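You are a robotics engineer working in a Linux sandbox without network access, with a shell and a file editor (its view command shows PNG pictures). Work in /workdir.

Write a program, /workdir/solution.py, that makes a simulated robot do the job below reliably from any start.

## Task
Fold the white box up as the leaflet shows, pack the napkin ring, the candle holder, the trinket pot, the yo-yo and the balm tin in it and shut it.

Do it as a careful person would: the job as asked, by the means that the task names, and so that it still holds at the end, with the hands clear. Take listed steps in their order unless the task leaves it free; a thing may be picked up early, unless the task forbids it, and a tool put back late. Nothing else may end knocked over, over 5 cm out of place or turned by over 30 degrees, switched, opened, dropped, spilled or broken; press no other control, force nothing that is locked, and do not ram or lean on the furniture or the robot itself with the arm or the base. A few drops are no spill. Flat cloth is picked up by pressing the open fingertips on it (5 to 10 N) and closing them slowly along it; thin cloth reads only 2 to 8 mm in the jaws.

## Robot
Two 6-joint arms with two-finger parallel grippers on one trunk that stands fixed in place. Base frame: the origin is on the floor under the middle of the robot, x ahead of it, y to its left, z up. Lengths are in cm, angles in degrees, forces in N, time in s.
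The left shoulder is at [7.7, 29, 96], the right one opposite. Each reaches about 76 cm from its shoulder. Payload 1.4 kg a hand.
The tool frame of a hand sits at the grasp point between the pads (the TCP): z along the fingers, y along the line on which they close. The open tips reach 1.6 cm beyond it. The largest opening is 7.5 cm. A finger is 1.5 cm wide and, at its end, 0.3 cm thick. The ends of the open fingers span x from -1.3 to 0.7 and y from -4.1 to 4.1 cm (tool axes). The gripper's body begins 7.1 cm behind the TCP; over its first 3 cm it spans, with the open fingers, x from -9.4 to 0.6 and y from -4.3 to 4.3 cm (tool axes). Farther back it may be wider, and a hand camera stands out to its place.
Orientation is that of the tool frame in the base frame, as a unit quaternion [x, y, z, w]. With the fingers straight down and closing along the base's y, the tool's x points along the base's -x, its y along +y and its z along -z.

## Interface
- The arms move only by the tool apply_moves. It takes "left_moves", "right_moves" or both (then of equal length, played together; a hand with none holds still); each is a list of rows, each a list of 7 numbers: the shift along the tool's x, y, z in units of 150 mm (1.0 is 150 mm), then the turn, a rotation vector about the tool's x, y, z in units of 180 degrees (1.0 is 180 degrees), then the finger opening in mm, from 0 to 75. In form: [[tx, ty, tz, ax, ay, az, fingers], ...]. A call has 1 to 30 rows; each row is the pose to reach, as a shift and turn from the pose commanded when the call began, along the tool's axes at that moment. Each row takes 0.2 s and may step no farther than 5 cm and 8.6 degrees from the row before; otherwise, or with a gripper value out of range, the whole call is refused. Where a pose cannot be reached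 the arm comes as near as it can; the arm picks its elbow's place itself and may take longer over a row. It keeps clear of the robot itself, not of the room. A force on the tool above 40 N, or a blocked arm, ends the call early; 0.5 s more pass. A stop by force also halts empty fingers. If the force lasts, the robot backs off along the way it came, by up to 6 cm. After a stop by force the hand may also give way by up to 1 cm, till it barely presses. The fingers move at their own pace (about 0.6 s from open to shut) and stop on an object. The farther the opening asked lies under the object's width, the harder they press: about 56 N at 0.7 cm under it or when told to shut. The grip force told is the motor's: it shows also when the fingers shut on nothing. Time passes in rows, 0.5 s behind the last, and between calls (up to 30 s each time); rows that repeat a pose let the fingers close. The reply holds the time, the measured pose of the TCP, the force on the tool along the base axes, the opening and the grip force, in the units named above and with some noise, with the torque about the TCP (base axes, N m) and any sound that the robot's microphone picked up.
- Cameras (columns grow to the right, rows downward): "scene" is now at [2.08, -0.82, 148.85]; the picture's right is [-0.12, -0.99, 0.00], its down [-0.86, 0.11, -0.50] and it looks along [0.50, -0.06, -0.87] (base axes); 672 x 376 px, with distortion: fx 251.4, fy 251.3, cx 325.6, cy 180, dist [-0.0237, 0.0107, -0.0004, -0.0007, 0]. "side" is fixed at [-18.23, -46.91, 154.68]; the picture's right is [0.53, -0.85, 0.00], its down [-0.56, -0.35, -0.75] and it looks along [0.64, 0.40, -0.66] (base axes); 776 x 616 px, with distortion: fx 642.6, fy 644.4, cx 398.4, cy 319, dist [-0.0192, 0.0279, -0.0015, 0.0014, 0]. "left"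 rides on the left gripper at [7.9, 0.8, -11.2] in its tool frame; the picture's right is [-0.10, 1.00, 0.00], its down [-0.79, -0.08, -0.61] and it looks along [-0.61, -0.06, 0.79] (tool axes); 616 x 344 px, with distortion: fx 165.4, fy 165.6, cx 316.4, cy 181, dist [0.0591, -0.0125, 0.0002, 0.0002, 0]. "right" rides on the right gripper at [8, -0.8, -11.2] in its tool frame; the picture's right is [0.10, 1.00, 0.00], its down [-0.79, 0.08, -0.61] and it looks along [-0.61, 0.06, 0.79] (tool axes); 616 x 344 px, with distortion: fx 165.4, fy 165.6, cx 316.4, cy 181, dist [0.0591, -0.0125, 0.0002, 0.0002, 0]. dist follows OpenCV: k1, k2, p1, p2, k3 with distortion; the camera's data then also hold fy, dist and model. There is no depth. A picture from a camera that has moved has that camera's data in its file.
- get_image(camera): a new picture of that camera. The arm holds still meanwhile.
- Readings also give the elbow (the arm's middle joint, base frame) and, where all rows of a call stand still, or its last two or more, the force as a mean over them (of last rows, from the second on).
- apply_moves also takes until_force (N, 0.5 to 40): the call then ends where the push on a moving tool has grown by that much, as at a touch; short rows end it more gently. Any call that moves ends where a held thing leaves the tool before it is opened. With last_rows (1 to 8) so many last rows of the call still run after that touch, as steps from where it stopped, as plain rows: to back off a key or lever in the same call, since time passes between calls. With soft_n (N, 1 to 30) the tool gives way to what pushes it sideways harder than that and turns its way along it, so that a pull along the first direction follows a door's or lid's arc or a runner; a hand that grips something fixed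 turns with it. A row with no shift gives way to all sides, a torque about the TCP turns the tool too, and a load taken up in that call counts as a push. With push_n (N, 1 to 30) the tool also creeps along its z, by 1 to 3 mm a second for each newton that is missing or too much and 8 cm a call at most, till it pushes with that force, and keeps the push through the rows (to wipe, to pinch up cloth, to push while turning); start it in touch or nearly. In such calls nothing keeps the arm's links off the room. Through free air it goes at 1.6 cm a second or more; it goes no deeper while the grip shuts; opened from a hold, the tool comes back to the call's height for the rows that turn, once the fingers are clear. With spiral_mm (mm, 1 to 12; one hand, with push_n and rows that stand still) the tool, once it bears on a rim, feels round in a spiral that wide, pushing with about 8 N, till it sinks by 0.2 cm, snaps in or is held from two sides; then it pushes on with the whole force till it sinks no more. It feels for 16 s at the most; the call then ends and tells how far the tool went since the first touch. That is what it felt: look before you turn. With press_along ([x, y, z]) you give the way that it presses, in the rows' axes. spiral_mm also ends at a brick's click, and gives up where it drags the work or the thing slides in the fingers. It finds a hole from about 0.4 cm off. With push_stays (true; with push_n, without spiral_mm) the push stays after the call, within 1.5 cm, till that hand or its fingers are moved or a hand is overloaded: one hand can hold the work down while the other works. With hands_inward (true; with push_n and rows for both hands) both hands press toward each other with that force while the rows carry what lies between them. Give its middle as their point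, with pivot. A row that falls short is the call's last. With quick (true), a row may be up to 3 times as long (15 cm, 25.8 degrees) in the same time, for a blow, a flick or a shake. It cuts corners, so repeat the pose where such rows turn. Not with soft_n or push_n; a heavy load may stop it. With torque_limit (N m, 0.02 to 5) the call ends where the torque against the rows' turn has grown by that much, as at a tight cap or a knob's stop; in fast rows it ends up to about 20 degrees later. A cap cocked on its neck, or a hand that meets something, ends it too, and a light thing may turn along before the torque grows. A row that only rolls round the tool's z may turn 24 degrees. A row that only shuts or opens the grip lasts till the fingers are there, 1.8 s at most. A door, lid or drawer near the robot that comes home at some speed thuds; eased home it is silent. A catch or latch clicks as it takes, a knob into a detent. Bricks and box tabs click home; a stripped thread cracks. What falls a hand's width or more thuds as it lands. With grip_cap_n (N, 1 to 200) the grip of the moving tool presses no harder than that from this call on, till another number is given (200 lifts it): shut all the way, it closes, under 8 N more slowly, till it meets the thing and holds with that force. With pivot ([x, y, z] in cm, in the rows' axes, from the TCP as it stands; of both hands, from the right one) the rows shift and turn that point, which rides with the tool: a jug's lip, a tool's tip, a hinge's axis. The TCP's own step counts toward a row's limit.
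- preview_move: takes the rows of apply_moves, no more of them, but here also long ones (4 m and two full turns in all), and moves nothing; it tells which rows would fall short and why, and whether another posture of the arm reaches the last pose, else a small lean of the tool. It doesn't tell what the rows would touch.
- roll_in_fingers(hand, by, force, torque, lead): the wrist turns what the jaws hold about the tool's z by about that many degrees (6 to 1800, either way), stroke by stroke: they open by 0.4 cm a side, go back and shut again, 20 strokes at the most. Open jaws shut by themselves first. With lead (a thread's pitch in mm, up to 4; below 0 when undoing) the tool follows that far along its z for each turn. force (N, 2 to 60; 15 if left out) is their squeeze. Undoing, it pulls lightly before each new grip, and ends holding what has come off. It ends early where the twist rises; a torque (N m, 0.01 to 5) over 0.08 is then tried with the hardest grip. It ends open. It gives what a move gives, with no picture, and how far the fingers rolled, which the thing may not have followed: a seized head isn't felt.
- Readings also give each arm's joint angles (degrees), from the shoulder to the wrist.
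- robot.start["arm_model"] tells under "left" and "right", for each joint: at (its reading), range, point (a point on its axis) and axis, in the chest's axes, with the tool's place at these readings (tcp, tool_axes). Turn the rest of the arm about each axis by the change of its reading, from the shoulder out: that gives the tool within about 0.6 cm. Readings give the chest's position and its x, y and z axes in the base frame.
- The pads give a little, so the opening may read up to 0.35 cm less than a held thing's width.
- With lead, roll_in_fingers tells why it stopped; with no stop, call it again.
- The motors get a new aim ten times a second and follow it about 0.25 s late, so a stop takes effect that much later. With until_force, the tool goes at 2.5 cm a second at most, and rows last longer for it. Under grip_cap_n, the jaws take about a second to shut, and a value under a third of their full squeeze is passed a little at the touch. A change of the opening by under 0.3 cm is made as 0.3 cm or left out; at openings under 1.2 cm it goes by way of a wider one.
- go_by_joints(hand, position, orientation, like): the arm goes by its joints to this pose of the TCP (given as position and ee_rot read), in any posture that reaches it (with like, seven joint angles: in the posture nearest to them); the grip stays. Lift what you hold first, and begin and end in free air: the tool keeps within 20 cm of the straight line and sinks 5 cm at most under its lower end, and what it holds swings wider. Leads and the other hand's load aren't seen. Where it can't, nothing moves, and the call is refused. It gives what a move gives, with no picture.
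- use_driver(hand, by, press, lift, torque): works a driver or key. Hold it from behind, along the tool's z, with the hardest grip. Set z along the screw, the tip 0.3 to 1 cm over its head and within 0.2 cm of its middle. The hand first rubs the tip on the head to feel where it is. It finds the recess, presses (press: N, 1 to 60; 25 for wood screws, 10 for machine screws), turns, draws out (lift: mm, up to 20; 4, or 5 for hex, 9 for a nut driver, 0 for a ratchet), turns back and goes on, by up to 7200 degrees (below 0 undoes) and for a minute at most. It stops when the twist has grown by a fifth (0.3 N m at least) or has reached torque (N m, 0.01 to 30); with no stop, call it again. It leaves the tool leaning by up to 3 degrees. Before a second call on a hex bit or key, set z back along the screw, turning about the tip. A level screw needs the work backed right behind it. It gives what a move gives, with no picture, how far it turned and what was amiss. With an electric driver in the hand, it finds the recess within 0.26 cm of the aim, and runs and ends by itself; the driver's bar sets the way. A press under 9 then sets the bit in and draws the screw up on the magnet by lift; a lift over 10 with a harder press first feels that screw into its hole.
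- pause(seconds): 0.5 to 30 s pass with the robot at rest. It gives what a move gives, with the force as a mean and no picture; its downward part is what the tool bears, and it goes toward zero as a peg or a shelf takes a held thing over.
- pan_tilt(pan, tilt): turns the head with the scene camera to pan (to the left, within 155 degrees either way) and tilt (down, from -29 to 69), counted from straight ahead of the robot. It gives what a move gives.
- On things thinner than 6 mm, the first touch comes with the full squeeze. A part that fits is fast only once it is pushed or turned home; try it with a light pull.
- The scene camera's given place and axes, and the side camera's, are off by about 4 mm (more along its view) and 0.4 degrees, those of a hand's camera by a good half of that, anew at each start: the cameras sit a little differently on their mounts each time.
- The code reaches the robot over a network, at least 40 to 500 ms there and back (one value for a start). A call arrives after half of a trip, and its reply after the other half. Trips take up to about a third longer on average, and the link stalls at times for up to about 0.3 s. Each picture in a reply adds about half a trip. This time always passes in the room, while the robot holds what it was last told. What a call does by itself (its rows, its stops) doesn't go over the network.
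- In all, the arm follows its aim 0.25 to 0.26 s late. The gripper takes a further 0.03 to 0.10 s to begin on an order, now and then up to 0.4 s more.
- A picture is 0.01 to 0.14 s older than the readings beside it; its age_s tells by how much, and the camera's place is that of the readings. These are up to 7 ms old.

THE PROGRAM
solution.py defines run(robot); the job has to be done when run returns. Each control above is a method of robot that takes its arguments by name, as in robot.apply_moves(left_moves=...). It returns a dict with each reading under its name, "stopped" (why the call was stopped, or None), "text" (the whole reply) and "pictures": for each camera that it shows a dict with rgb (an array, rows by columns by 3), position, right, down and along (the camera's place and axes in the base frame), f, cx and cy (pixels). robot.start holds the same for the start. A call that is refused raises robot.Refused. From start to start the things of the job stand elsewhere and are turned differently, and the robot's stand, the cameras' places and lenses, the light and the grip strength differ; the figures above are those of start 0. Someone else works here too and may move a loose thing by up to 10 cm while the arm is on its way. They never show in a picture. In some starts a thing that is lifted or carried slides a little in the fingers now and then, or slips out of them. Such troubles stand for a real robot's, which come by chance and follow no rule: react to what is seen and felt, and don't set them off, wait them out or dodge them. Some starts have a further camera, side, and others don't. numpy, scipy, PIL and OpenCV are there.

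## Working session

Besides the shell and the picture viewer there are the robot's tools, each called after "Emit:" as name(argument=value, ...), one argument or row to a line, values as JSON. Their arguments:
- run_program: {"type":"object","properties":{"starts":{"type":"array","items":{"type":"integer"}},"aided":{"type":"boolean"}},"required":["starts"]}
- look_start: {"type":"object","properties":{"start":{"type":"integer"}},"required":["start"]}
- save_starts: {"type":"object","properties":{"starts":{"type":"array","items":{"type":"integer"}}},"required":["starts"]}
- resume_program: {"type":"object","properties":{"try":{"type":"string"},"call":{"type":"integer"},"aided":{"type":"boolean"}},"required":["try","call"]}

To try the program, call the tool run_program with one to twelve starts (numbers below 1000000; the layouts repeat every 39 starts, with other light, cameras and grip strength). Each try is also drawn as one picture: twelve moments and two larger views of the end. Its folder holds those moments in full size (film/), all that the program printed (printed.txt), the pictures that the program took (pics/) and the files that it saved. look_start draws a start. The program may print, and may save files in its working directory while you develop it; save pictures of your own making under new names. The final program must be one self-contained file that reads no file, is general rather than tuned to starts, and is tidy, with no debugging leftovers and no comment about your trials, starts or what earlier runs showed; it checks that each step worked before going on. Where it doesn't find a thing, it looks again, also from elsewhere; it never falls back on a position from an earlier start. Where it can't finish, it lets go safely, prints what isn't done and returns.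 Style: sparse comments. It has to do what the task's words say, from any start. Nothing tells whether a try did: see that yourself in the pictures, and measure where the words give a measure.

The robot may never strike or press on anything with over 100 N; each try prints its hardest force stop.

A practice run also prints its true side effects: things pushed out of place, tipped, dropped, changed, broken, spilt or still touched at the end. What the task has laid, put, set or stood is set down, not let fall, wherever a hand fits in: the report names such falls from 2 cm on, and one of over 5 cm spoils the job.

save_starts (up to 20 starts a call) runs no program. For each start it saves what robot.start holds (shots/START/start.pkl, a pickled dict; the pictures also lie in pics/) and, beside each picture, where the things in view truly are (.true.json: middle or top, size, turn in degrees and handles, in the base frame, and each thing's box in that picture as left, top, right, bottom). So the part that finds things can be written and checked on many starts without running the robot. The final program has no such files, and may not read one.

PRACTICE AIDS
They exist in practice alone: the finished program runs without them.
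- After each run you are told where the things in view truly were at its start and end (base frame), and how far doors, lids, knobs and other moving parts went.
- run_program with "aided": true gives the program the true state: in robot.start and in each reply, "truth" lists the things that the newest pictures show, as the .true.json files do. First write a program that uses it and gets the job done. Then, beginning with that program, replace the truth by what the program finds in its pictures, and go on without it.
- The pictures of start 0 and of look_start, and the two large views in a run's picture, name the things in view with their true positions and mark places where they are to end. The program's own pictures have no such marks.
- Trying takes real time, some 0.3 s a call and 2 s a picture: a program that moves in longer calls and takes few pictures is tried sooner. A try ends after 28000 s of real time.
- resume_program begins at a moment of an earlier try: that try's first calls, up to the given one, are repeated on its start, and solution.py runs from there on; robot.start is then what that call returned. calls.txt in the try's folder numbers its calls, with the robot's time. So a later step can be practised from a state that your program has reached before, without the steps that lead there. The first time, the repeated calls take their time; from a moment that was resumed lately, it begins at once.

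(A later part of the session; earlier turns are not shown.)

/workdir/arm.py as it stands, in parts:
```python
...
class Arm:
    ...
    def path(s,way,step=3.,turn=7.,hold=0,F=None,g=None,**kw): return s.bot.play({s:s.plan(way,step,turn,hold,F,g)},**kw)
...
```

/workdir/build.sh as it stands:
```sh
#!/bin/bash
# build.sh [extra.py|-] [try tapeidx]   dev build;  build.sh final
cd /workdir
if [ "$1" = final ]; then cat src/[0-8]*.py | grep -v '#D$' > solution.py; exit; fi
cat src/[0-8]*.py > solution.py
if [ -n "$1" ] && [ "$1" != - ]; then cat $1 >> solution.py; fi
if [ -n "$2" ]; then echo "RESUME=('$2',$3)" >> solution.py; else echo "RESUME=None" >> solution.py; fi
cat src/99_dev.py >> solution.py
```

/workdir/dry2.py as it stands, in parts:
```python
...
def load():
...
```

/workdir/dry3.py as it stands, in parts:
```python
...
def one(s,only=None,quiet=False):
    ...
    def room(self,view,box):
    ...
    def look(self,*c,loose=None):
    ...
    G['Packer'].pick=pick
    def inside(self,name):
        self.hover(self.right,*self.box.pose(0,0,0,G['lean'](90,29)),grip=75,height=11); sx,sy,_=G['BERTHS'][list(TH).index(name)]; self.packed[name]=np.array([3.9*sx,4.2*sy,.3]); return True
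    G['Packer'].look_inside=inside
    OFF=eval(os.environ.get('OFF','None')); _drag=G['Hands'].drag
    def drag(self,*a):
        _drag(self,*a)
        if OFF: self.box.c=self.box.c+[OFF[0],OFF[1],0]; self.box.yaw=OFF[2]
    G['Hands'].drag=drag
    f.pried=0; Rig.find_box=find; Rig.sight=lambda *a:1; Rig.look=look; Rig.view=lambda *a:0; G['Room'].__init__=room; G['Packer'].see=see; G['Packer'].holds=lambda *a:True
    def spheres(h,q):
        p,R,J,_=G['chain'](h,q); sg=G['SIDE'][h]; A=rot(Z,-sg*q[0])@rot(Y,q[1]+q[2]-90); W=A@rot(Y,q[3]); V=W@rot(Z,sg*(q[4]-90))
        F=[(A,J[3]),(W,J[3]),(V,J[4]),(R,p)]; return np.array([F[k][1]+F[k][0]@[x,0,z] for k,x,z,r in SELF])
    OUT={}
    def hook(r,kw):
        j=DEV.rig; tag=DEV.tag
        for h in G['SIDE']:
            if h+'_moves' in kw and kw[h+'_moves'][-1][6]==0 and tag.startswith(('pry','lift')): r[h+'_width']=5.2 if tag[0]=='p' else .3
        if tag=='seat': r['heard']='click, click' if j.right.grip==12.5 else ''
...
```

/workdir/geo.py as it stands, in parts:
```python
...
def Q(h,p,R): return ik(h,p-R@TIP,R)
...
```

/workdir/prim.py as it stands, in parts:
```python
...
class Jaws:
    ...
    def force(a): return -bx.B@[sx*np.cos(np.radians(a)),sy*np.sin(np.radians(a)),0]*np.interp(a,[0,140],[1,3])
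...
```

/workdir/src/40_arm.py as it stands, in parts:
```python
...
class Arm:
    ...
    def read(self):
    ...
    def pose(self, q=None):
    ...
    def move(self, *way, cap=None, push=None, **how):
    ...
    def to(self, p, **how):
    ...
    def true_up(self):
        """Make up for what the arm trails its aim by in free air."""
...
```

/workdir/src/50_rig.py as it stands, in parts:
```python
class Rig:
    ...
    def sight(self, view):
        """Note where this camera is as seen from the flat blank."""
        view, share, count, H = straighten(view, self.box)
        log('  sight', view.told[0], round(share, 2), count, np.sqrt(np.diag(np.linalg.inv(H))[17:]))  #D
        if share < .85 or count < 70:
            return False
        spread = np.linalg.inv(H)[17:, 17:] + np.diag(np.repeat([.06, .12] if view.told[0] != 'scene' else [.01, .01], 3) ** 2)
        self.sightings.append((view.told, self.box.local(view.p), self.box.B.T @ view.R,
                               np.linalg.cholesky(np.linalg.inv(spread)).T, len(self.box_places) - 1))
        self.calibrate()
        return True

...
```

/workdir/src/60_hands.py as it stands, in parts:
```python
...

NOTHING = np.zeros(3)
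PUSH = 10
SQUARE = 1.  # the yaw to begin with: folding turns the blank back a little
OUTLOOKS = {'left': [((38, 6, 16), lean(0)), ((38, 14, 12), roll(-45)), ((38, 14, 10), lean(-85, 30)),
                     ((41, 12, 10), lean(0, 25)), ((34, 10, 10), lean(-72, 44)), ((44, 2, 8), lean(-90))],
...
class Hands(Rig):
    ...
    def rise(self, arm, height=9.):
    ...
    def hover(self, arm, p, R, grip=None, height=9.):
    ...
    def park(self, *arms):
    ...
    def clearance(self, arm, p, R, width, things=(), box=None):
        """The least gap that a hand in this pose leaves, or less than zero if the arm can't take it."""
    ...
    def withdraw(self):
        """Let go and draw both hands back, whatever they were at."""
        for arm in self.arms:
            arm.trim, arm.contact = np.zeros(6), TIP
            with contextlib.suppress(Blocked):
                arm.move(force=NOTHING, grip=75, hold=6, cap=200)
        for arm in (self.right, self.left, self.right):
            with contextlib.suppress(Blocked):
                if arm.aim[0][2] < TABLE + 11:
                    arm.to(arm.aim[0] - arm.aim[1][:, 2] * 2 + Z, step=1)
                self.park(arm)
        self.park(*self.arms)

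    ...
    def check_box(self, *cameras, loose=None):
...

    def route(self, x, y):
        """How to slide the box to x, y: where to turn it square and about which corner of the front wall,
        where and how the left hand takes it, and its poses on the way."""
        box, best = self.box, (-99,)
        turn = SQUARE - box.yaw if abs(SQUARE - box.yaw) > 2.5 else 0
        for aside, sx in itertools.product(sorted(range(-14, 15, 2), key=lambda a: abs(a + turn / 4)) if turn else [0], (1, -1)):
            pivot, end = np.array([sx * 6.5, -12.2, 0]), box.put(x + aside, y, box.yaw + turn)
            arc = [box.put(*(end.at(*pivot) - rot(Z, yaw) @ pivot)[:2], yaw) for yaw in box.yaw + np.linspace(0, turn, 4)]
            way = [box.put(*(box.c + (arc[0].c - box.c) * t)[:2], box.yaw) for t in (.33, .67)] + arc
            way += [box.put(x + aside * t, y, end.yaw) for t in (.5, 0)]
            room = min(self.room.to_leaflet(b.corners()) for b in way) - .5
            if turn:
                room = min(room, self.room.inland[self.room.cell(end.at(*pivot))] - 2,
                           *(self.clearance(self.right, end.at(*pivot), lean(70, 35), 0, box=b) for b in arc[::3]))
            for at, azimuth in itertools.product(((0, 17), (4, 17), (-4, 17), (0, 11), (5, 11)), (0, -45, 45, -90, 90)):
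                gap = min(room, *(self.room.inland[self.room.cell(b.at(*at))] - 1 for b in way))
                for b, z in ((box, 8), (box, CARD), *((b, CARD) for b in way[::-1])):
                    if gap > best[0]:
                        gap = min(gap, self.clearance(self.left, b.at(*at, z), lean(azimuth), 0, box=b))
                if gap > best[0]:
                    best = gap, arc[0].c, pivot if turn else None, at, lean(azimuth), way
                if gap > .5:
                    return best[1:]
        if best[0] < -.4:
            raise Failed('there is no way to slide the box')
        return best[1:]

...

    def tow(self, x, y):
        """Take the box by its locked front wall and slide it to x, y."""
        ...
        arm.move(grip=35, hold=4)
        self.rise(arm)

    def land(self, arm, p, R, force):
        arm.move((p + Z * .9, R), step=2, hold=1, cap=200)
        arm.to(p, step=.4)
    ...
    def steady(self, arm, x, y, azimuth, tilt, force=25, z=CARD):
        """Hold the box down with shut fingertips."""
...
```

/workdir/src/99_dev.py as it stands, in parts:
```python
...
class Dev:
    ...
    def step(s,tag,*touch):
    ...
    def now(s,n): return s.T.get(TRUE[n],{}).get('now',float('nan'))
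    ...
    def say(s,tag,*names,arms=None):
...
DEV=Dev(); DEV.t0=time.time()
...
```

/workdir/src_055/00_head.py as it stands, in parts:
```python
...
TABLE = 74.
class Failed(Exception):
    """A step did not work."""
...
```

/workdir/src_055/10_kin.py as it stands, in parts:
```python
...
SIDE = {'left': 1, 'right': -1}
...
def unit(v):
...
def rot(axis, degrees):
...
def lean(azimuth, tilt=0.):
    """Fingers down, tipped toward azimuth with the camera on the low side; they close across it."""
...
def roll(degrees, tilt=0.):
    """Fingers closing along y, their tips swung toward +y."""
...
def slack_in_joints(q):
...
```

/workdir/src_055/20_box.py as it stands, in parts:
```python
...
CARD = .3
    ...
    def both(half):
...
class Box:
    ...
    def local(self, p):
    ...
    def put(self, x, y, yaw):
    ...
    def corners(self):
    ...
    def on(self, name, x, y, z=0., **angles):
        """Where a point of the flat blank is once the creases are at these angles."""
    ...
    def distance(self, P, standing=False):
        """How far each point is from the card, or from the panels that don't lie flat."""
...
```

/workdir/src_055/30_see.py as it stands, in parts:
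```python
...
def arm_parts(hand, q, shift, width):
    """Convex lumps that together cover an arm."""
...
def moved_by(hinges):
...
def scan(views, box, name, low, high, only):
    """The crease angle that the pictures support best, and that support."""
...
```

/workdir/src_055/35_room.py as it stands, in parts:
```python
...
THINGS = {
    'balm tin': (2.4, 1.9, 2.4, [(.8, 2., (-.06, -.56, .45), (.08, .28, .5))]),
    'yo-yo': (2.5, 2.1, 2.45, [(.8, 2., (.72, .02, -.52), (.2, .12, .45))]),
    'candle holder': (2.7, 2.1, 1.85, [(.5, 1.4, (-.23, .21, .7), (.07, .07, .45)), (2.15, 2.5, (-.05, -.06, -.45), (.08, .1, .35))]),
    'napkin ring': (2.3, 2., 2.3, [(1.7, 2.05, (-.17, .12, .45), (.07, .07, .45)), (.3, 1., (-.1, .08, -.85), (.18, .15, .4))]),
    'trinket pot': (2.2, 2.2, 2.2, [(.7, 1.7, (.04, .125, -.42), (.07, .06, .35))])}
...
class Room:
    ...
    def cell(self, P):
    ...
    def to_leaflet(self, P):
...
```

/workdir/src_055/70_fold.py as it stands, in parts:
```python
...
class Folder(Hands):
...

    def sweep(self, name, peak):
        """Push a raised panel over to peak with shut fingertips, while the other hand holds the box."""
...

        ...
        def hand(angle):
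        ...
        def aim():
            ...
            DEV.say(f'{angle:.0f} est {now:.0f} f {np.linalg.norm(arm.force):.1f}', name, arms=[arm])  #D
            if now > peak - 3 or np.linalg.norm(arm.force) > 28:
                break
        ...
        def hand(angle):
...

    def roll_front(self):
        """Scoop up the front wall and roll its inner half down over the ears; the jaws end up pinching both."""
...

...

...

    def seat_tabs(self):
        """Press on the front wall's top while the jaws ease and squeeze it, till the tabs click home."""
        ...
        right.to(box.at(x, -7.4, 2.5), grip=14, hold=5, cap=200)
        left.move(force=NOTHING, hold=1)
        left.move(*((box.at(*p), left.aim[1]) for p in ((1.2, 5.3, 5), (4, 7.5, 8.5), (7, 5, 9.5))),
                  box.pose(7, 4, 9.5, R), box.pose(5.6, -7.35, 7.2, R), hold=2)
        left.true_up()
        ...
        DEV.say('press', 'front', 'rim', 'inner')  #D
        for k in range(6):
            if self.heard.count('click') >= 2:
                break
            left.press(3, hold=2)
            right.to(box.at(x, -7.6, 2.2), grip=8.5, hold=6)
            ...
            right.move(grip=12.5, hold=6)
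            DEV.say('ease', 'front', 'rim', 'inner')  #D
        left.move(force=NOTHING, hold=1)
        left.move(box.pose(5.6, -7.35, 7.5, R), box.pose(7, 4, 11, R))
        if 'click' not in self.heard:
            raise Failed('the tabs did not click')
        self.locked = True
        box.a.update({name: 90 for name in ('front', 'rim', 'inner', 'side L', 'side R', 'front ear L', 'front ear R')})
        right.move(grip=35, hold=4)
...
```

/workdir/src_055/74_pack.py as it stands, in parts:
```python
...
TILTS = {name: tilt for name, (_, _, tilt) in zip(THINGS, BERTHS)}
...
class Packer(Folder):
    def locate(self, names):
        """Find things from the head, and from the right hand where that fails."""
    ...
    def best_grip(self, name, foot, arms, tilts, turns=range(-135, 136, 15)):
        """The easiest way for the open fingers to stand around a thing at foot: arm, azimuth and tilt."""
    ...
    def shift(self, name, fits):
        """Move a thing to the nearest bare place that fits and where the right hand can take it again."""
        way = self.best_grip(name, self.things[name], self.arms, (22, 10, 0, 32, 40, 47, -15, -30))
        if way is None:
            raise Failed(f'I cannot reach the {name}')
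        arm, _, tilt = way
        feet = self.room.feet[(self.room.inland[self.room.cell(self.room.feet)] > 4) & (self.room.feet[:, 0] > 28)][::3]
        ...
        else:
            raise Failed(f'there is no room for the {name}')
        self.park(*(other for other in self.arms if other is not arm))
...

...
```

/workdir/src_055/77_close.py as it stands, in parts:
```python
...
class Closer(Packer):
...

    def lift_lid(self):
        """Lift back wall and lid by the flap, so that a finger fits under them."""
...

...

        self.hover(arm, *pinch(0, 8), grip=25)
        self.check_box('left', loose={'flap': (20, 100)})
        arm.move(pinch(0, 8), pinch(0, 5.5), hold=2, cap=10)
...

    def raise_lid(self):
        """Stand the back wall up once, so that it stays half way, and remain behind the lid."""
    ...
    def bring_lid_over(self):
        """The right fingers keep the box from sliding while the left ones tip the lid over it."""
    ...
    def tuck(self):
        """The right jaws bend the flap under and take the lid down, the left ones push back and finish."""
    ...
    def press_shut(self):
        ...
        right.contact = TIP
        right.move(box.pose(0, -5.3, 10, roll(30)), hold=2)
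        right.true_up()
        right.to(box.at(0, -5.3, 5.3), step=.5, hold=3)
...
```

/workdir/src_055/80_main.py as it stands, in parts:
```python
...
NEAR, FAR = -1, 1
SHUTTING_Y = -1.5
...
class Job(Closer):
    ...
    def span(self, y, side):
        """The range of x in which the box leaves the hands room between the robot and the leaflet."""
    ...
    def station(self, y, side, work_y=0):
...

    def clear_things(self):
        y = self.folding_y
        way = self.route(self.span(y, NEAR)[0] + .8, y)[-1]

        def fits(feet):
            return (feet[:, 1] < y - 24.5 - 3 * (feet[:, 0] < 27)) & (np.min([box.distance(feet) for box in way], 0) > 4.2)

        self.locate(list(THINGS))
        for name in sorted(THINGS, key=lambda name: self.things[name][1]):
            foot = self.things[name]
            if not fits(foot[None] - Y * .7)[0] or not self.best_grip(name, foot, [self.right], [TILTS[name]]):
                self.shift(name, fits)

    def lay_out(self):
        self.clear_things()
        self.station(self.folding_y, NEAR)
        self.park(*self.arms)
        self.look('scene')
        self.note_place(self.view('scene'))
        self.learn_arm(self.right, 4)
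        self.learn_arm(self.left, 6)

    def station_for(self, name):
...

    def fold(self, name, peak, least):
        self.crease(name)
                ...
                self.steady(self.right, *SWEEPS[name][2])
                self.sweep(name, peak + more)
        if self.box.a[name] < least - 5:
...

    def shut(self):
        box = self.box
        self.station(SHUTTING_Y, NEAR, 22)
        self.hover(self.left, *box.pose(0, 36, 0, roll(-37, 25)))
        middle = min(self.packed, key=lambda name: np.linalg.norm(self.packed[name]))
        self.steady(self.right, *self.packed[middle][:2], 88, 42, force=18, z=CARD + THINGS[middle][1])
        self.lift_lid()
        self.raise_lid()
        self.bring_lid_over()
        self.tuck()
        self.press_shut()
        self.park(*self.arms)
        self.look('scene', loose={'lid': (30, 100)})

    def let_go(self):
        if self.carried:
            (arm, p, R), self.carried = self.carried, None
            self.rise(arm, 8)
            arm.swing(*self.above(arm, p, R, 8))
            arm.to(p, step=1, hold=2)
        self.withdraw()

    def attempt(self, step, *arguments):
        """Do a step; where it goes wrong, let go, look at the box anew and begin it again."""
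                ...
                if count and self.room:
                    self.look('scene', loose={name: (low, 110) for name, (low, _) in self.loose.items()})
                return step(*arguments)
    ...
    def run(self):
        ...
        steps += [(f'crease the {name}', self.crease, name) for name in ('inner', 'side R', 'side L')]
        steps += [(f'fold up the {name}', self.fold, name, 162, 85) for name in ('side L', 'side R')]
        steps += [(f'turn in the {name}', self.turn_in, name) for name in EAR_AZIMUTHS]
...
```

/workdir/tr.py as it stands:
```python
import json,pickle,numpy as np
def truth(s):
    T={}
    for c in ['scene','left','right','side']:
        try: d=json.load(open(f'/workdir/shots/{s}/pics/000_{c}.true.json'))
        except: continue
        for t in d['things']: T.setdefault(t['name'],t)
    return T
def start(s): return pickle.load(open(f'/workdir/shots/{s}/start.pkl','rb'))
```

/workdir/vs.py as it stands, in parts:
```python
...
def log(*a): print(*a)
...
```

```bash
cd /workdir && python3 - <<'EOF'
import re
s=open('src/60_hands.py').read()
a=s.index('    def route(self, x, y):'); b=s.index('    def tow(self, x, y):')
new='''    def handhold(self, way, spots):
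        """Where and how the left fingertips best press on the blank to lead it through these poses, and the room they have."""
        best = -99,
        for at, azimuth in itertools.product(spots, (0, -45, 45, -90, 90)):
            gap = min(self.room.inland[self.room.cell(box.at(*at))] - 1 for box in way)
            for box, z in ((way[0], 8), *((box, CARD) for box in way[::-1])):
                if gap > best[0]:
                    gap = min(gap, self.clearance(self.left, box.at(*at, z), lean(azimuth), 0, box=box))
            best = max(best, (gap, at, lean(azimuth)), key=lambda hold: hold[0])
            if gap > .5:
                break
        return best

    def route(self, x, y):
        """How to slide the box to x, y: the poses till it lies square, those after that, and the corner to turn it about."""
        box, best = self.box, (-99,)
        turn = SQUARE - box.yaw if abs(SQUARE - box.yaw) > 2.5 else 0
        for aside, sx in itertools.product(sorted(range(-14, 15, 2), key=lambda a: abs(a + turn / 4)), (1, -1)):
            pivot, end = np.array([sx * 6.5, -12.2, 0]), box.put(x + aside, y, SQUARE) if turn else box
            arc = [box.put(*(end.at(*pivot) - rot(Z, yaw) @ pivot)[:2], yaw) for yaw in box.yaw + np.linspace(0, turn, 4)]
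            first = [box.put(*(box.c + (arc[0].c - box.c) * t)[:2], box.yaw) for t in (0, .33, .67)] + arc
            last = [end.put(*(end.c + ([x, y, TABLE] - end.c) * t)[:2], end.yaw) for t in (0, .5, 1)]
            gap = min(self.handhold(last, MIDDLE)[0], *(self.room.to_leaflet(b.corners()) - .5 for b in first + last))
            if turn:
                gap = min(gap, self.room.inland[self.room.cell(end.at(*pivot))] - 2,
                          *(self.clearance(self.right, end.at(*pivot), lean(70, 35), 0, box=b) for b in arc[::3]))
                gap = min(gap, self.handhold(first, LID)[0]) if gap > best[0] else gap
            best = max(best, (gap, first, last, pivot if turn else None), key=lambda route: route[0])
            if gap > .5 or not turn:
                break
        if best[0] < -.4:
            raise Failed('there is no way to slide the box')
        return best[1:]

    def drag(self, x, y):
        """Turn the box square by a fingertip on the lid, about one on the front wall; then slide it to x, y."""
        DEV.step(f'drag {x:.1f} {y:.1f}')  #D
        first, last, pivot = self.route(x, y)
        self.park(self.right)
        if pivot is not None:
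            hold = self.handhold(first, LID)[1:]
            self.slide(*hold, first[3].c, 1.5)
            self.steady(self.right, *pivot[:2], 70 - self.box.yaw, 35, force=9)
            self.slide(*hold, None, .6)
            self.park(self.right)
        self.slide(*self.handhold(last, MIDDLE)[1:], last[-1].c, .6)
        self.lift_off(self.left)

    def lift_off(self, arm):
        if arm.force.any():
            arm.move((arm.pose()[0] + Z * 3, arm.aim[1]), force=NOTHING, step=1)
        self.rise(arm, 8)

    def slide(self, at, R, goal, near):
        """In short strokes, as the fingertip slips at times. With no goal the box turns square about the right hand."""
        arm, box = self.left, self.box
        for _ in range(18):
            tip, pivot = arm.pose()[0] if arm.force.any() else box.at(*at), self.right.pose()[0] * FLAT
            way = goal - box.c if goal is not None else pivot + rot(Z, np.clip(SQUARE - box.yaw, -12, 12)) @ (tip - pivot) - tip
            if np.linalg.norm(way) < near:
                return
            if arm.force.any() and np.linalg.norm(box.local(tip)[:2] - at) < 3:
                self.stroke(tip, way * min(1, 7 / np.linalg.norm(way)))
                made = (arm.pose()[0] - tip) * FLAT
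                if goal is None:
                    turn = .85 * np.degrees(np.cross(tip - pivot, made)[2] / np.sum(((tip - pivot) * FLAT) ** 2))
                    box.c, box.yaw = pivot + rot(Z, turn) @ (box.c - pivot), box.yaw + turn
                else:
                    box.c = box.c + made * .9
                self.look('scene', 'left')
                DEV.say('after', arms=[arm])  #D
            else:
                self.lift_off(arm)
                self.hover(arm, box.at(*at), R, grip=0, height=8)
                self.check_box('left')
                self.land(arm, box.at(*at, CARD), R, force=10)
        raise Failed('the box does not follow the finger')

    def stroke(self, tip, way, push=10):
        """The arm is soft, so it is told the friction that it has to overcome."""
        arm = self.left
        goal = (tip + way + unit(way) * .3) * FLAT + Z * arm.aim[0][2]
        arm.to(goal, step=.7, force=(unit(way) * .75 - Z) * push, push=push, hold=2)
        for _ in range(3):
            DEV.say(f'stroke {way[:2]}', arms=[arm])  #D
            miss = (goal - arm.pose()[0]) * FLAT
            if miss @ unit(way) < .3 or np.linalg.norm(way) > 5:
                break
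            arm.to(arm.aim[0] + miss * min(1, 1.2 / np.linalg.norm(miss)), step=.5, push=push, hold=2)
        arm.to(arm.pose()[0] * FLAT + Z * goal[2], force=-Z * push, push=push, hold=1)

'''
s=s[:a]+new+s[b:]
s=s.replace("NOTHING = np.zeros(3)\nPUSH = 10\n","NOTHING, FLAT = np.zeros(3), X + Y\n")
s=s.replace("OUTLOOKS = {","LID, MIDDLE = ((0, 17), (4, 17), (-4, 17), (0, 11), (5, 11)), ((0, 5.5), (0, 11), (5, 5), (-5, 5), (0, 17))\nOUTLOOKS = {")
open('src/60_hands.py','w').write(s)
s=open('src/80_main.py').read()
s=s.replace("way = self.route(self.span(y, NEAR)[0] + .8, y)[-1]","first, last, _ = self.route(self.span(y, NEAR)[0] + .8, y)")
s=s.replace("for box in way], 0)","for box in first + last], 0)")
open('src/80_main.py','w').write(s)
EOF
./build.sh; time python3 dry3.py $(seq 0 38) 2>&1 | tail -50
```

```text
0 dry ok, t= 1085 shifts 3 drags 2   FAILED Failed('the box does not follow the finger')   FAILED Failed('the box does not follow the finger')
1 dry ok, t= 1081 shifts 3 drags 2   FAILED Failed('the box does not follow the finger')   FAILED Failed('the box does not follow the finger')
2 steady right 6.5 -12.2 Stopped because there is no way to slide the box. Not done: lay the blank out; crease the 
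2 dry ok, t= 207 shifts 3 drags 1   FAILED Failed('the box does not follow the finger')   FAILED Failed('there is no way to slide the box')
3 dry ok, t= 1008 shifts 0 drags 2   FAILED Failed('the box does not follow the finger')   FAILED Failed('the box does not follow the finger')
4 dry ok, t= 920 shifts 2 drags 1
5 dry ok, t= 1310 shifts 12 drags 3   FAILED Failed('the box does not follow the finger')   FAILED Failed('the box does not follow the finger')
6 dry ok, t= 923 shifts 0 drags 1   FAILED Failed('the box does not follow the finger')
7 dry ok, t= 1236 shifts 8 drags 3   FAILED Failed('the box does not follow the finger')   FAILED Failed('the box does not follow the finger')
8 dry ok, t= 881 shifts 0 drags 1   FAILED Failed('the box does not follow the finger')
9 dry ok, t= 1200 shifts 9 drags 2   FAILED Failed('the box does not follow the finger')   FAILED Failed('the box does not follow the finger')
10 dry ok, t= 1021 shifts 5 drags 1   FAILED Failed('the box does not follow the finger')
11 steady right 6.5 -12.2 Stopped because the box does not follow the finger. Not done: lay the blank out; crease th
11 dry ok, t= 496 shifts 0 drags 5   FAILED Failed('the box does not follow the finger')   FAILED Failed('the box does not follow the finger')
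12 dry ok, t= 1246 shifts 9 drags 2   FAILED Failed('the box does not follow the finger')   FAILED Failed('the box does not follow the finger')
13 dry ok, t= 1312 shifts 12 drags 3   FAILED Failed('the box does not follow the finger')   FAILED Failed('the box does not follow the finger')
14 dry ok, t= 1005 shifts 4 drags 1   FAILED Failed('the box does not follow the finger')
15 learn right Stopped because I cannot reach the candle holder. Not done: lay the blank out; crease the 
15 dry ok, t= 45 shifts 0 drags 0   FAILED Failed('I cannot reach the candle holder')   FAILED Failed('I cannot reach the candle holder')
16 dry ok, t= 1002 shifts 0 drags 2   FAILED Failed('the box does not follow the finger')   FAILED Failed('the box does not follow the finger')
17 dry ok, t= 1096 shifts 3 drags 2   FAILED Failed('the box does not follow the finger')   FAILED Failed('the box does not follow the finger')
18 dry ok, t= 880 shifts 0 drags 1   FAILED Failed('the box does not follow the finger')
19 dry ok, t= 1001 shifts 2 drags 1   FAILED Failed('the box does not follow the finger')
20 dry ok, t= 1174 shifts 1 drags 4   FAILED Failed('the box does not follow the finger')   FAILED Failed('the box does not follow the finger')
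21 shift balm tin to [ 37. -11.] Stopped because there is no room for the candle holder. Not done: lay the blank out; creas
21 dry ok, t= 328 shifts 10 drags 0   FAILED Failed('there is no room for the candle holder')   FAILED Failed('there is no room for the candle holder')
22 dry ok, t= 980 shifts 2 drags 2   FAILED Failed('the box does not follow the finger')
23 dry ok, t= 1143 shifts 6 drags 2   FAILED Failed('the box does not follow the finger')   FAILED Failed('the box does not follow the finger')
24 dry ok, t= 1027 shifts 6 drags 1   FAILED Failed('the box does not follow the finger')
25 dry ok, t= 961 shifts 2 drags 1   FAILED Failed('the box does not follow the finger')
26 steady right 6.5 -12.2 Stopped because the box does not follow the finger. Not done: lay the blank out; crease th
26 dry ok, t= 711 shifts 10 drags 5   FAILED Failed('the box does not follow the finger')   FAILED Failed('the box does not follow the finger')
27 dry ok, t= 1173 shifts 4 drags 3   FAILED Failed('the box does not follow the finger')   FAILED Failed('the box does not follow the finger')
28 dry ok, t= 1052 shifts 3 drags 2   FAILED Failed('the box does not follow the finger')   FAILED Failed('the box does not follow the finger')
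29 dry ok, t= 870 shifts 2 drags 1
30 dry ok, t= 1197 shifts 9 drags 2   FAILED Failed('the box does not follow the finger')   FAILED Failed('the box does not follow the finger')
31 dry ok, t= 1047 shifts 0 drags 3   FAILED Failed('the box does not follow the finger')   FAILED Failed('the box does not follow the finger')
32 dry ok, t= 1117 shifts 6 drags 2   FAILED Failed('the box does not follow the finger')   FAILED Failed('the box does not follow the finger')
33 dry ok, t= 1148 shifts 6 drags 2   FAILED Failed('the box does not follow the finger')   FAILED Failed('the box does not follow the finger')
34 dry ok, t= 1200 shifts 8 drags 3   FAILED Failed('the box does not follow the finger')   FAILED Failed('the box does not follow the finger')
35 steady right 6.5 -12.2 Stopped because the box does not follow the finger. Not done: lay the blank out; crease th
35 dry ok, t= 721 shifts 10 drags 5   FAILED Failed('the box does not follow the finger')   FAILED Failed('the box does not follow the finger')
36 dry ok, t= 1147 shifts 7 drags 2   FAILED Failed('the box does not follow the finger')   FAILED Failed('the box does not follow the finger')
37 steady right 6.5 -12.2 Stopped because the box does not follow the finger. Not done: lay the blank out; crease th
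37 dry ok, t= 610 shifts 5 drags 5   FAILED Failed('the box does not follow the finger')   FAILED Failed('the box does not follow the finger')
38 dry ok, t= 964 shifts 2 drags 1   FAILED Failed('the box does not follow the finger')
real	1m55.430s
user	1m55.280s
sys	0m0.296s
```

```bash
cd /workdir && python3 - <<'EOF'
s=open('src/60_hands.py').read()
s=s.replace("force=(unit(way) * .75 - Z) * push, push=push, hold=2)","force=unit(way) * min(7.5, 4 + 1.5 * np.linalg.norm(way)) - Z * push, push=push, hold=2)")
open('src/60_hands.py','w').write(s)
s=open('dry3.py').read()
s=s.replace("    G['Hands'].drag=drag\n","    G['Hands'].drag=drag\n    G['Hands'].stroke=lambda self,tip,way:self.left.to(self.left.aim[0]+way*[1,1,0],step=.7)\n")
open('dry3.py','w').write(s)
EOF
./build.sh; (python3 dry3.py $(seq 0 38) 2>&1 | grep -v 'drags [0-9]$' | tail -50); python3 - <<'EOF'
import pickle
L=pickle.load(open('/workdir/layouts.pkl','rb'))
for k in (15,21): print(L[k])
import numpy as np
print(sorted((round(min(v[0] for v in L[k]['items'].values()),1),k) for k in L)[:10])
print(sorted((round(L[k]['leaf'][0],1),k) for k in L)[:10])
EOF
```

```text
15 learn right Stopped because I cannot reach the candle holder. Not done: lay the blank out; crease the 
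15 dry ok, t= 45 shifts 0 drags 0   FAILED Failed('I cannot reach the candle holder')   FAILED Failed('I cannot reach the candle holder')
21 shift balm tin to [ 37. -11.] Stopped because there is no room for the candle holder. Not done: lay the blank out; creas
21 dry ok, t= 328 shifts 10 drags 0   FAILED Failed('there is no room for the candle holder')   FAILED Failed('there is no room for the candle holder')
{'leaf': (np.float64(55.5), np.float64(26.5), np.float64(-12.0)), 'right': np.float64(-35.5), 'front': np.float64(15.0), 'box': (np.float64(37.4), np.float64(23.1), 3.0), 'items': {'napkin ring': [21.6, -7.1], 'candle holder': [20.7, -24.4], 'trinket pot': [50.8, -7.1], 'yo-yo': [32.3, -2.0], 'balm tin': [34.9, -18.7]}}
{'leaf': (np.float64(59.5), np.float64(32.0), np.float64(-10.5)), 'right': np.float64(-26.5), 'front': np.float64(19.0), 'box': (np.float64(36.3), np.float64(14.7), 39.0), 'items': {'napkin ring': [22.3, -16.3], 'candle holder': [21.5, -6.8], 'trinket pot': [19.8, 3.0], 'yo-yo': [50.1, -10.5], 'balm tin': [34.2, -8.6]}}
[(19.8, 21), (20.7, 15), (22.1, 36), (22.9, 12), (24.3, 1), (24.3, 9), (25.4, 32), (27.3, 3), (28.0, 22), (28.0, 29)]
[(np.float64(55.5), 15), (np.float64(56.5), 32), (np.float64(57.5), 2), (np.float64(58.5), 12), (np.float64(59.5), 3), (np.float64(59.5), 21), (np.float64(59.5), 36), (np.float64(60.0), 9), (np.float64(60.0), 16), (np.float64(60.5), 1)]
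```

```bash
cd /workdir && cat geo.py | head -40; cat dry2.py | head -40
```

```text
import glob,numpy as np
from scipy.spatial import cKDTree
for f in sorted(glob.glob('/workdir/src/[0-3]*.py')): exec(compile(open(f).read(),f,'exec'))
np.set_printoptions(precision=2,suppress=True,linewidth=170)
SELF=[(0,.8,.3,5),(1,8.2,7.1,2.9),(2,1.5,.5,3),(3,-3.5,-5.8,6.7),(3,8.8,-12,1),(0,-23.8,1.6,9.3),(0,-5.5,-.7,4),(1,5.8,6.7,3.1),(2,-4.5,-2.4,3.6)]
SR=np.array([v[3] for v in SELF]); SK=np.array([v[0]==3 for v in SELF])
def spheres(h,q):
    p,R,J,_=chain(h,q); sg=SIDE[h]; A=rot(Z,-sg*q[0])@rot(Y,q[1]+q[2]-90); W=A@rot(Y,q[3]); V=W@rot(Z,sg*(q[4]-90))
    F=[(A,J[3]),(W,J[3]),(V,J[4]),(R,p)]; return np.array([F[k][1]+F[k][0]@[x,0,z] for k,x,z,r in SELF])
def Q(h,p,R): return ik(h,p-R@TIP,R)
def pair(ql,qr,wl=0,wr=0):
    s=(np.linalg.norm(spheres('left',ql)[:,None]-spheres('right',qr)[None],axis=2)-SR[:,None]-SR[None]+50*(SK[:,None]&SK[None])).min()
    L,R=np.concatenate(arm_parts('left',ql,0,wl)),np.concatenate(arm_parts('right',qr,0,wr))
    return s,cKDTree(L).query(R)[0].min()
def leafx(h,q,w=0):
    parts=arm_parts(h,q,0,w); P=np.concatenate(parts[:6]+parts[8:]); return (P[:,0]-(P[:,2]-74)*.42).max()
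def mk(x,y,yaw,**a):
    b=Box(); b=b.put(x,y,yaw); b.a=dict(b.a,**a); return b
import sys,pickle,os,copy,numpy as np
from scipy.spatial.transform import Rotation as Rot
import tr
src=open('/workdir/solution.py').read()
class Fake:
    class Refused(Exception): pass
    def __init__(f,s):
        f.start=tr.start(s); f.start['truth']=list(tr.truth(s).values()); f.now=dict(f.start); f.now.pop('truth',0); f.pics=f.start['pictures']; f.hook=None
    def apply_moves(f,**kw):
        r=dict(f.now); r['stopped']=None
        for h in('left','right'):
            rows=kw.get(h+'_moves'); R=Rot.from_quat(r[h+'_ee_rot']); p=np.array(r[h+'_position'])
            if not rows: continue
            assert len(rows)<=30
            A=np.array([[0]*7]+rows); assert np.linalg.norm(np.diff(A[:,:3],axis=0),axis=1).max()*15<=5,'step'
            Q=Rot.from_rotvec(A[:,3:6]*np.pi); assert np.degrees((Q[:-1].inv()*Q[1:]).magnitude()).max()<=8.6,'turn'
            r[h+'_position']=list(p+R.apply(A[-1,:3]*15)); r[h+'_ee_rot']=list((R*Q[-1]).as_quat()); r[h+'_width']=A[-1,6]/10; n=len(rows)
        r['time_s']+=n*.2+.8; f.now=r
        if f.hook: f.hook(r,kw)
        return r
    def get_image(f,camera): return dict(pictures={camera:f.pics.get(camera)})
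    def pause(f,seconds): return f.now
    def pan_tilt(f,**k): return f.now
    def go_by_joints(f,**k): return f.now
def load():
    d="/tmp/dry"+os.environ.get("D",""); os.makedirs(d,exist_ok=True); os.chdir(d); G={'DRY':1}; exec(compile(src,'/workdir/solution.py','exec'),G); G['RESUME']=None; return G
if __name__=='__main__':
    for s in map(int,sys.argv[1:]):
        G=load(); f=Fake(s); T=tr.truth(s)['white box']
        def find(self,*a): self.box.c[:2]=T['centre'][:2]; self.box.yaw=T['yaw']; return True
        G['Rig'].find_box=find; G['Rig'].sight=lambda *a:0; G['Rig'].look=lambda *a:0; G['Rig'].view=lambda *a:0
        G['run'](f); t=open('log.txt').read()
        print(s,'dry ok, t=',round(f.now['time_s'])) if 'Traceback' not in t else print(s,t[-300:])
```

```bash
cd /workdir && cat > /tmp/g1.py <<'EOF'
import sys; sys.path.insert(0,'/workdir')
from geo import *
def gap(h,p,R,w):
    q=Q(h,p,R); s=slack_in_joints(q)
    if s<3: return -9,s
    parts=arm_parts(h,q,0,w); H=np.concatenate(parts[:6])
    plat=np.linalg.norm(np.maximum(0,np.c_[H[:,0]-17.3,abs(H[:,1])-45.5,abs(H[:,2]-86.5)-3]),axis=1).min()
    return min(plat,np.concatenate(parts[2:6])[:,2].min()-73,np.concatenate(parts[:2])[:,2].min()-74+2),s
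for foot in [(20.7,-24.4),(19.8,3),(21.5,-6.8),(22.3,-16.3),(21.6,-7.1)]:
    p=np.r_[foot,75.1]; res=[]
    for h in SIDE:
        b=np.degrees(np.arctan2(p[1]-30*SIDE[h],p[0]-6))
        for tilt in (-40,-35,-30,-22,-15,0,10,22,32,40,47):
            for turn in range(-180,180,15):
                g,s=gap(h,p,lean(b+turn,tilt),6.9)
                if g>0.5: res.append((round(g,1),round(s),h[0],turn,tilt))
    print(foot,sorted(res)[::-1][:14])
EOF
python3 /tmp/g1.py
```

```text
(20.7, -24.4) [(np.float64(2.6), 31, 'r', -30, -40), (np.float64(2.6), 29, 'r', 15, -40), (np.float64(2.6), 29, 'r', -15, -40), (np.float64(2.6), 28, 'r', 0, -40), (np.float64(2.4), 35, 'r', -45, -40), (np.float64(2.1), 31, 'r', 30, -40), (np.float64(2.0), 40, 'r', -60, -40), (np.float64(2.0), 34, 'r', -15, -35), (np.float64(1.9), 34, 'r', 15, -35), (np.float64(1.9), 33, 'r', 0, -35), (np.float64(1.8), 36, 'r', -30, -35), (np.float64(1.8), 9, 'l', 120, -40), (np.float64(1.7), 44, 'r', -75, -40), (np.float64(1.6), 36, 'r', 30, -35)]
(19.8, 3) [(np.float64(2.5), 19, 'l', 60, -40), (np.float64(2.5), 8, 'r', -60, -40), (np.float64(2.3), 22, 'r', -75, -40), (np.float64(2.3), 10, 'l', 45, -40), (np.float64(2.1), 31, 'l', 75, -40), (np.float64(1.8), 38, 'r', -90, -40), (np.float64(1.6), 44, 'l', 90, -40), (np.float64(1.4), 40, 'r', -105, -40), (np.float64(1.4), 25, 'l', 60, -35), (np.float64(1.4), 14, 'r', -60, -35), (np.float64(1.3), 46, 'l', 105, -40), (np.float64(1.3), 27, 'r', -75, -35), (np.float64(1.3), 16, 'l', 45, -35), (np.float64(1.3), 10, 'l', 30, -35)]
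(21.5, -6.8) [(np.float64(2.7), 29, 'r', -60, -35), (np.float64(2.7), 21, 'r', -45, -35), (np.float64(2.6), 47, 'r', -90, -40), (np.float64(2.6), 37, 'l', 105, -40), (np.float64(2.6), 34, 'r', -75, -40), (np.float64(2.6), 33, 'l', 90, -40), (np.float64(2.6), 23, 'r', -60, -40), (np.float64(2.6), 15, 'r', -30, -35), (np.float64(2.6), 15, 'r', -45, -40), (np.float64(2.6), 14, 'l', 75, -40), (np.float64(2.6), 12, 'r', -15, -35), (np.float64(2.6), 9, 'r', -30, -40), (np.float64(2.6), 5, 'r', -15, -40), (np.float64(2.5), 19, 'l', 75, -35)]
(22.3, -16.3) [(np.float64(2.7), 38, 'r', -60, -35), (np.float64(2.7), 32, 'r', -45, -35), (np.float64(2.7), 27, 'r', -30, -35), (np.float64(2.7), 25, 'r', -15, -35), (np.float64(2.7), 24, 'r', 0, -35), (np.float64(2.7), 13, 'l', 90, -35), (np.float64(2.6), 46, 'r', -90, -40), (np.float64(2.6), 41, 'r', -75, -40), (np.float64(2.6), 33, 'r', -60, -40), (np.float64(2.6), 32, 'l', 105, -40), (np.float64(2.6), 27, 'r', -45, -40), (np.float64(2.6), 22, 'r', -30, -40), (np.float64(2.6), 19, 'r', 15, -40), (np.float64(2.6), 19, 'r', -15, -40)]
(21.6, -7.1) [(np.float64(2.7), 29, 'r', -60, -35), (np.float64(2.7), 21, 'r', -45, -35), (np.float64(2.7), 16, 'r', -30, -35), (np.float64(2.7), 12, 'r', -15, -35), (np.float64(2.6), 47, 'r', -90, -40), (np.float64(2.6), 37, 'l', 105, -40), (np.float64(2.6), 34, 'r', -75, -40), (np.float64(2.6), 32, 'l', 90, -40), (np.float64(2.6), 24, 'r', -60, -40), (np.float64(2.6), 18, 'l', 75, -35), (np.float64(2.6), 16, 'r', -45, -40), (np.float64(2.6), 13, 'l', 75, -40), (np.float64(2.6), 9, 'r', -30, -40), (np.float64(2.6), 6, 'r', -15, -40)]
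```

```bash
cd /workdir && python3 - <<'EOF'
def sub(f,*pairs):
    s=open(f).read()
    for a,b in zip(pairs[::2],pairs[1::2]):
        assert s.count(a)==1,(f,a,s.count(a)); s=s.replace(a,b)
    open(f,'w').write(s)
def cut(f,a,b,new):
    s=open(f).read(); i=s.index(a); j=s.index(b,i+1) if b else len(s); open(f,'w').write(s[:i]+new+s[j:])
open('ed.py','w').write('''def sub(f,*pairs):
    f='/workdir/src/'+f; s=open(f).read()
    for a,b in zip(pairs[::2],pairs[1::2]):
        assert s.count(a)==1,(f,a,s.count(a)); s=s.replace(a,b)
    open(f,'w').write(s)
def cut(f,a,b,new):
    f='/workdir/src/'+f; s=open(f).read(); i=s.index(a); j=s.index(b,i+1) if b else len(s); open(f,'w').write(s[:i]+new+s[j:])
''')
sub('src/60_hands.py','''                arm.move(force=NOTHING, grip=75, hold=6, cap=200)
''','''                arm.to(arm.aim[0] + Z * .5 * (arm.force[2] < -8), force=NOTHING, hold=1)
                if arm.width > .15:
                    arm.move(grip=min(75, 10 * arm.width + 28), hold=5, cap=200)
''')
sub('src/70_fold.py','def sweep(self, name, peak):','def sweep(self, name, peak, hardest):',
 'np.linalg.norm(arm.force) > 28','np.linalg.norm(arm.force) > hardest')
cut('src/70_fold.py','    def roll_front(self):','    def seat_tabs','''    def ease_out(self, name):
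        """A side wall that leans in would stand in the way of the front wall's top."""
        arm, box, sx, R = self.right, self.box, 1 if name.endswith('R') else -1, lean(80, 43)
        DEV.step('ease ' + name, name)  #D
        for far in (7.2, 7.45, 7.7):
            if box.a[name] > 89.7:
                self.hover(arm, *box.pose(sx * 5.3, -2, 4.3, R), grip=0, height=10.5)
                arm.move(box.pose(sx * 5.3, -2, 4.3, R), step=1.5, hold=2)
                arm.true_up()
                arm.to(box.at(.33 + sx * far, -2, 4.1), step=.5, hold=2)
                DEV.say('out', name, arms=[arm])  #D
                arm.to(box.at(sx * 5.3, -2, 4.3), step=.7)
                self.look_at_sides()

    def look_at_sides(self):
        self.hover(self.right, *self.box.pose(0, -9, 0, lean(85, 40)), height=11)
        self.look('right', loose={'side L': (70, 96), 'side R': (70, 96)})

    def roll_front(self):
        """Scoop up the front wall and roll its inner half down over the ears; the jaws end up pinching both."""
        arm, box, x = self.right, self.box, -2.3
        DEV.step('front', 'front', 'rim', 'inner', 'front ear L', 'front ear R')  #D

        def pose(front, over, r, swing, width):
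            R = box.B @ roll(swing, 40)
            p = box.on('inner', x, -13.69 - r, -.2, front=front, rim=over / 2, inner=over / 2)
            return p - R[:, 1] * (width / 2 + .25 * np.clip((110 - over) / 40, 0, 1)), R, width * 10

        def behind(y, z, swing=60, width=7.5):
            R = box.B @ roll(swing, 40)
            return box.at(x, y, z) + R[:, 1] * width / 2, R, width * 10

        flat = box.a['front'] < 20
        self.hover(arm, *(box.pose(x, -20.5, 0, roll(30, 40)) if flat else behind(-17, 1.8)[:2]), grip=0 if flat else 75, height=11)
        self.check_box('right', loose={'front': (-4, 100), 'inner': (0, 125)})
        if flat:
            arm.move(box.pose(x, -20.5, 1.6, roll(30, 40)), step=2, hold=2, cap=200)
            arm.true_up()
            arm.move(box.pose(x, -20.5, .9, roll(30, 40)), box.pose(x, -18.2, .9, roll(30, 40)), step=.7)
            stages = [(0, 20, 4.2, 30, 0, 0), (20, 35, 3.8, 30, 0, 0), (50, 45, 3.4, 32, 2, 0), (80, 50, 3.2, 35, 5, 0),
                      (90, 85, 3.4, 35, 6.2, 0), (90, 110, 3.6, 25, 5.2, 0), (90, 135, 3.6, 12, 3.7, 0)]
        else:
            # once it has been rolled it stands half up with the inner half hooked over
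            arm.move(behind(-17, 1.8), step=2, hold=2, cap=200)
            arm.true_up()
            arm.move(behind(-11, 2), step=.8)
            arm.move(behind(-8.1, 3.4), step=.5, hold=2, cap=12, force=box.B @ Y * 6)
            arm.move(*(behind(*v) for v in np.linspace((-8.1, 3.4, 60, 7.5), (-8.1, 3, 42, 5), 7)[1:]), hold=2, force=box.B @ Y * 7)
            stages = [(90, 85, 3.4, 42, 5, 7), (90, 110, 3.6, 27, 4.7, 5), (90, 135, 3.6, 12, 3.7, 0)]
        for a, b in zip(stages, stages[1:]):
            arm.move(*(pose(*v) for v in np.linspace(a[:5], b[:5], 6)[1:]), hold=2, cap=12, force=box.B @ Y * b[5])
            DEV.say(b, 'front', 'rim', 'inner', arms=[arm])  #D
        arm.move((*box.pose(x, -6.6, 2.8, roll(5, 40)), 37), (*box.pose(x, -7.1, 2.7, roll(2, 40)), 0),
                 box.pose(x, -7.6, 2.6, roll(0, 40)), step=.2, hold=6)
        DEV.say('shut', 'front', 'rim', 'inner', arms=[arm])  #D
        if not .5 < arm.width < 3:
            raise Failed('the front wall does not roll over')

''')
sub('src/70_fold.py',"""        for k in range(6):
            if self.heard.count('click') >= 2:
                break
""","""        for _ in range(5):
            clicked = self.heard.count('click') >= 2
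""","""            DEV.say('ease', 'front', 'rim', 'inner')  #D
""","""            DEV.say('ease', 'front', 'rim', 'inner')  #D
            if clicked:
                break
""","""        self.locked = True
        box.a.update(""","""        self.locked, self.loose = True, {}
        box.a.update(""")
sub('src/80_main.py','def fold(self, name, peak, least):','def fold(self, name, peak, least, hardest=28):',
'self.sweep(name, peak + more)','self.sweep(name, peak + more, hardest + more)',
'self.fold, name, 162, 85)','self.fold, name, 159, 82, 20)',
"""        self.station(self.folding_y, NEAR)
        self.hover(self.right, *self.box.pose(0, -16, 0, lean(90, 44)))
        self.steady(self.left, 0, 3.7, -88, 31)
        self.roll_front()
        self.seat_tabs()
""","""        if not self.locked:
            self.station(self.folding_y, NEAR)
            self.hover(self.right, *self.box.pose(0, -16, 0, lean(90, 44)), height=11)
            self.steady(self.left, 0, 3.7, -88, 31)
            self.look_at_sides()
            self.ease_out('side R')
            self.ease_out('side L')
            self.roll_front()
            self.seat_tabs()
""",
"loose={name: (low, 110) for name, (low, _) in self.loose.items()}","loose={name: (low, max(110, high)) for name, (low, high) in self.loose.items()}")
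cut('src/80_main.py','    def clear_things(self):','    def lay_out','''    def clear_things(self):
        """Get the things out of the blank's way, and to where the right hand can take them."""
        y = self.folding_y
        first, last, _ = self.route(self.span(y, NEAR)[0] + .8, y)

        def clear(feet):
            return (feet[:, 1] < y - 24.5 - 3 * (feet[:, 0] < 27)) & (np.min([box.distance(feet) for box in first + last], 0) > 4.2)

        def anywhere(feet):
            return (self.box.distance(feet) > 4.2) & (np.min([np.linalg.norm(feet - p, axis=1) for p in self.things.values()], 0) > 5)

        self.locate(list(THINGS))
        for _ in range(14):
            amiss = [name for name, foot in sorted(self.things.items(), key=lambda item: item[1][1])
                     if not clear(foot[None] - Y * .7)[0] or not self.best_grip(name, foot, [self.right], [TILTS[name]])]
            if not amiss:
                return
            if not any(self.shift(name, fits) for fits in (clear, anywhere) for name in amiss):
                break
        raise Failed(f'I cannot get the {amiss[0]} out of the way')

''')
sub('src/74_pack.py',"where the right hand can take it again.\"\"\"","where the right hand can take it again; false if there is none.\"\"\"",
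"(22, 10, 0, 32, 40, 47, -15, -30))","(22, 10, 0, 32, 40, 47, -15, -30, -37))",
"""            raise Failed(f'I cannot reach the {name}')
        arm, _, tilt = way""","""            return False
        arm, _, tilt = way""",
"raise Failed(f'there is no room for the {name}')","return False",
"""hold=1)
        self.rise(arm)
""","""hold=1)
        self.rise(arm)
        return True
""")
cut('src/80_main.py','    def shut(self):','    def let_go','''    def shut(self):
        box = self.box
        if self.loose:
            self.find_lid()
        self.loose = {'back': (-4, 100)}
        if box.a['back'] + box.a['lid'] < 163:
            self.station(SHUTTING_Y, NEAR, 22)
            self.hover(self.left, *box.pose(0, 36, 0, roll(-37, 25)), height=11)
            x, y, z = max(((*p[:2], p[2] + THINGS[name][1]) for name, p in self.packed.items()),
                          key=lambda top: 5 * top[2] - math.hypot(*top[:2]))
            self.steady(self.right, x, y, 88, 42, force=18, z=z)
            if box.a['back'] < 35:
                self.lift_lid()
            self.raise_lid()
            self.bring_lid_over()
            self.tuck()
        self.press_shut()
        self.park(*self.arms)
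        self.find_lid()
        if box.a['back'] < 82 or box.a['back'] + box.a['lid'] < 175:
            raise Failed('the lid does not stay shut')

''')
sub('src/77_close.py',"    def lift_lid(self):",'''    def find_lid(self):
        box = self.box

        def fitting(back):
            box.a['back'] = back
            lid, support = scan(self.views, box, 'lid', -4, 100, ~moved_by(['flap']))
            return support, back, lid

        self.look('scene', loose={'back': (-4, 100)})
        _, box.a['back'], box.a['lid'] = max(map(fitting, range(0, 91, 6)))
        log('   lid', box.a['back'], box.a['lid'], DEV.now('back'), DEV.now('lid'))  #D

    def lift_lid(self):''',
"self.check_box('left', loose={'flap': (20, 100)})","self.look('left', loose={'flap': (20, 100)})",
"""        right.move(box.pose(0, -5.3, 10, roll(30)), hold=2)
""","""        right.move(box.pose(0, -5.3, 10, roll(30)), grip=0, hold=2)
""",
"""        left.move(force=NOTHING, hold=1)
        left.move((left.aim[0] + box.B @ [0, 2, 3], left.aim[1]), box.pose(0, 18, 14, roll(-20)))
""","""        if left.force.any():
            left.move(force=NOTHING, hold=1)
            left.move((left.aim[0] + box.B @ [0, 2, 3], left.aim[1]), box.pose(0, 18, 14, roll(-20)))
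""")
EOF
cat vs.py; ls runs | tail -30
```

```text
# dev: load src modules, rebuild views from a run
import glob,pickle,sys
for f in sorted(glob.glob('/workdir/src/[0-7]*.py')): exec(compile(open(f).read(),f,'exec'))
import tr
from mont import *
np.set_printoptions(precision=2,suppress=True,linewidth=170)
def log(*a): print(*a)
def shots(run):
    tape=pickle.load(open(f'/workdir/runs/{run}/tape.pkl','rb')); S=pickle.load(open(f'/workdir/runs/{run}/shots.pkl','rb')); out=[]
    for s in S:
        cam=s['told'][0]; pic=tape[s['n']][2]['pictures'][cam]
        parts=[PLATFORM]+[part for h,q,e,w in s['arms'] for k,part in enumerate(arm_parts(h,q+e[:6],e[6:9],w)) if h!=cam or k<4]
        v=View(pic,s['p'],s['R'],s['slack'][::3],parts); v.s=s; v.cam=cam; v.told=s['told']; b=Box(); b.c,b.yaw,b.a=s['box']; v.box=b; out.append(v)
    return out
def masked(v):
    im=v.rgb.copy(); im[v.hidden>0]=im[v.hidden>0]*.6+[0,0,70]; return im.clip(0,255).astype(np.uint8)
def draw(v,box,k=2,crop=None):
    im=cv2.resize(masked(v),None,fx=k,fy=k,interpolation=cv2.INTER_CUBIC)
    _,P,uv,n,_=edges_in_view(v,box.frames()); off,h=nearest_steps(v,uv,n,2)
    for p,o,g in zip(uv,off,h): cv2.circle(im,tuple(np.rint((p+.5)*k-.5).astype(int)),1,(0,255,0) if abs(o)<1.2 and g>.07 else (255,0,0),-1)
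    if crop:
        c=v.project(box.at(0,6))[0]*k; x,y=int(np.clip(c[0]-crop[0]/2,0,max(0,im.shape[1]-crop[0]))),int(np.clip(c[1]-crop[1]/2,0,max(0,im.shape[0]-crop[1]))); im=im[y:y+crop[1],x:x+crop[0]]
    return im
def startview(s,cam='scene'):
    S=tr.start(s); pic=S['pictures'].get(cam)
    if pic is None: return None
    q={h:ik(h,np.array(S[h+'_position']),Rot.from_quat(S[h+'_ee_rot']).as_matrix()) for h in SIDE}
    u,_,w=np.linalg.svd(np.array([pic[k] for k in ('right','down','along')]).T)
    return View(pic,np.array(pic['position']),u@w,(.3,.3),[PLATFORM]+[p for h in q for k,p in enumerate(arm_parts(h,q[h],0,7.5)) if h!=cam or k<4])
IT={'napkin ring':(2.3,2.0),'candle holder':(2.7,2.1),'trinket pot':(2.2,2.2),'yo-yo':(2.5,2.2),'balm tin':(2.4,1.9)}
052_start10
052_start12
052_start15
052_start27
052_start29
052_start9
053_start0
053_start12
053_start28
053_start5
054_start0
054_start12
054_start28
054_start5
055_start12
055_start35
055_start4
055_start5
056_start5
057_start5
058_start5
059_start5
060_start5
061_start5
062_start5
063_start5
064_start11
064_start21
064_start35
064_start4
```

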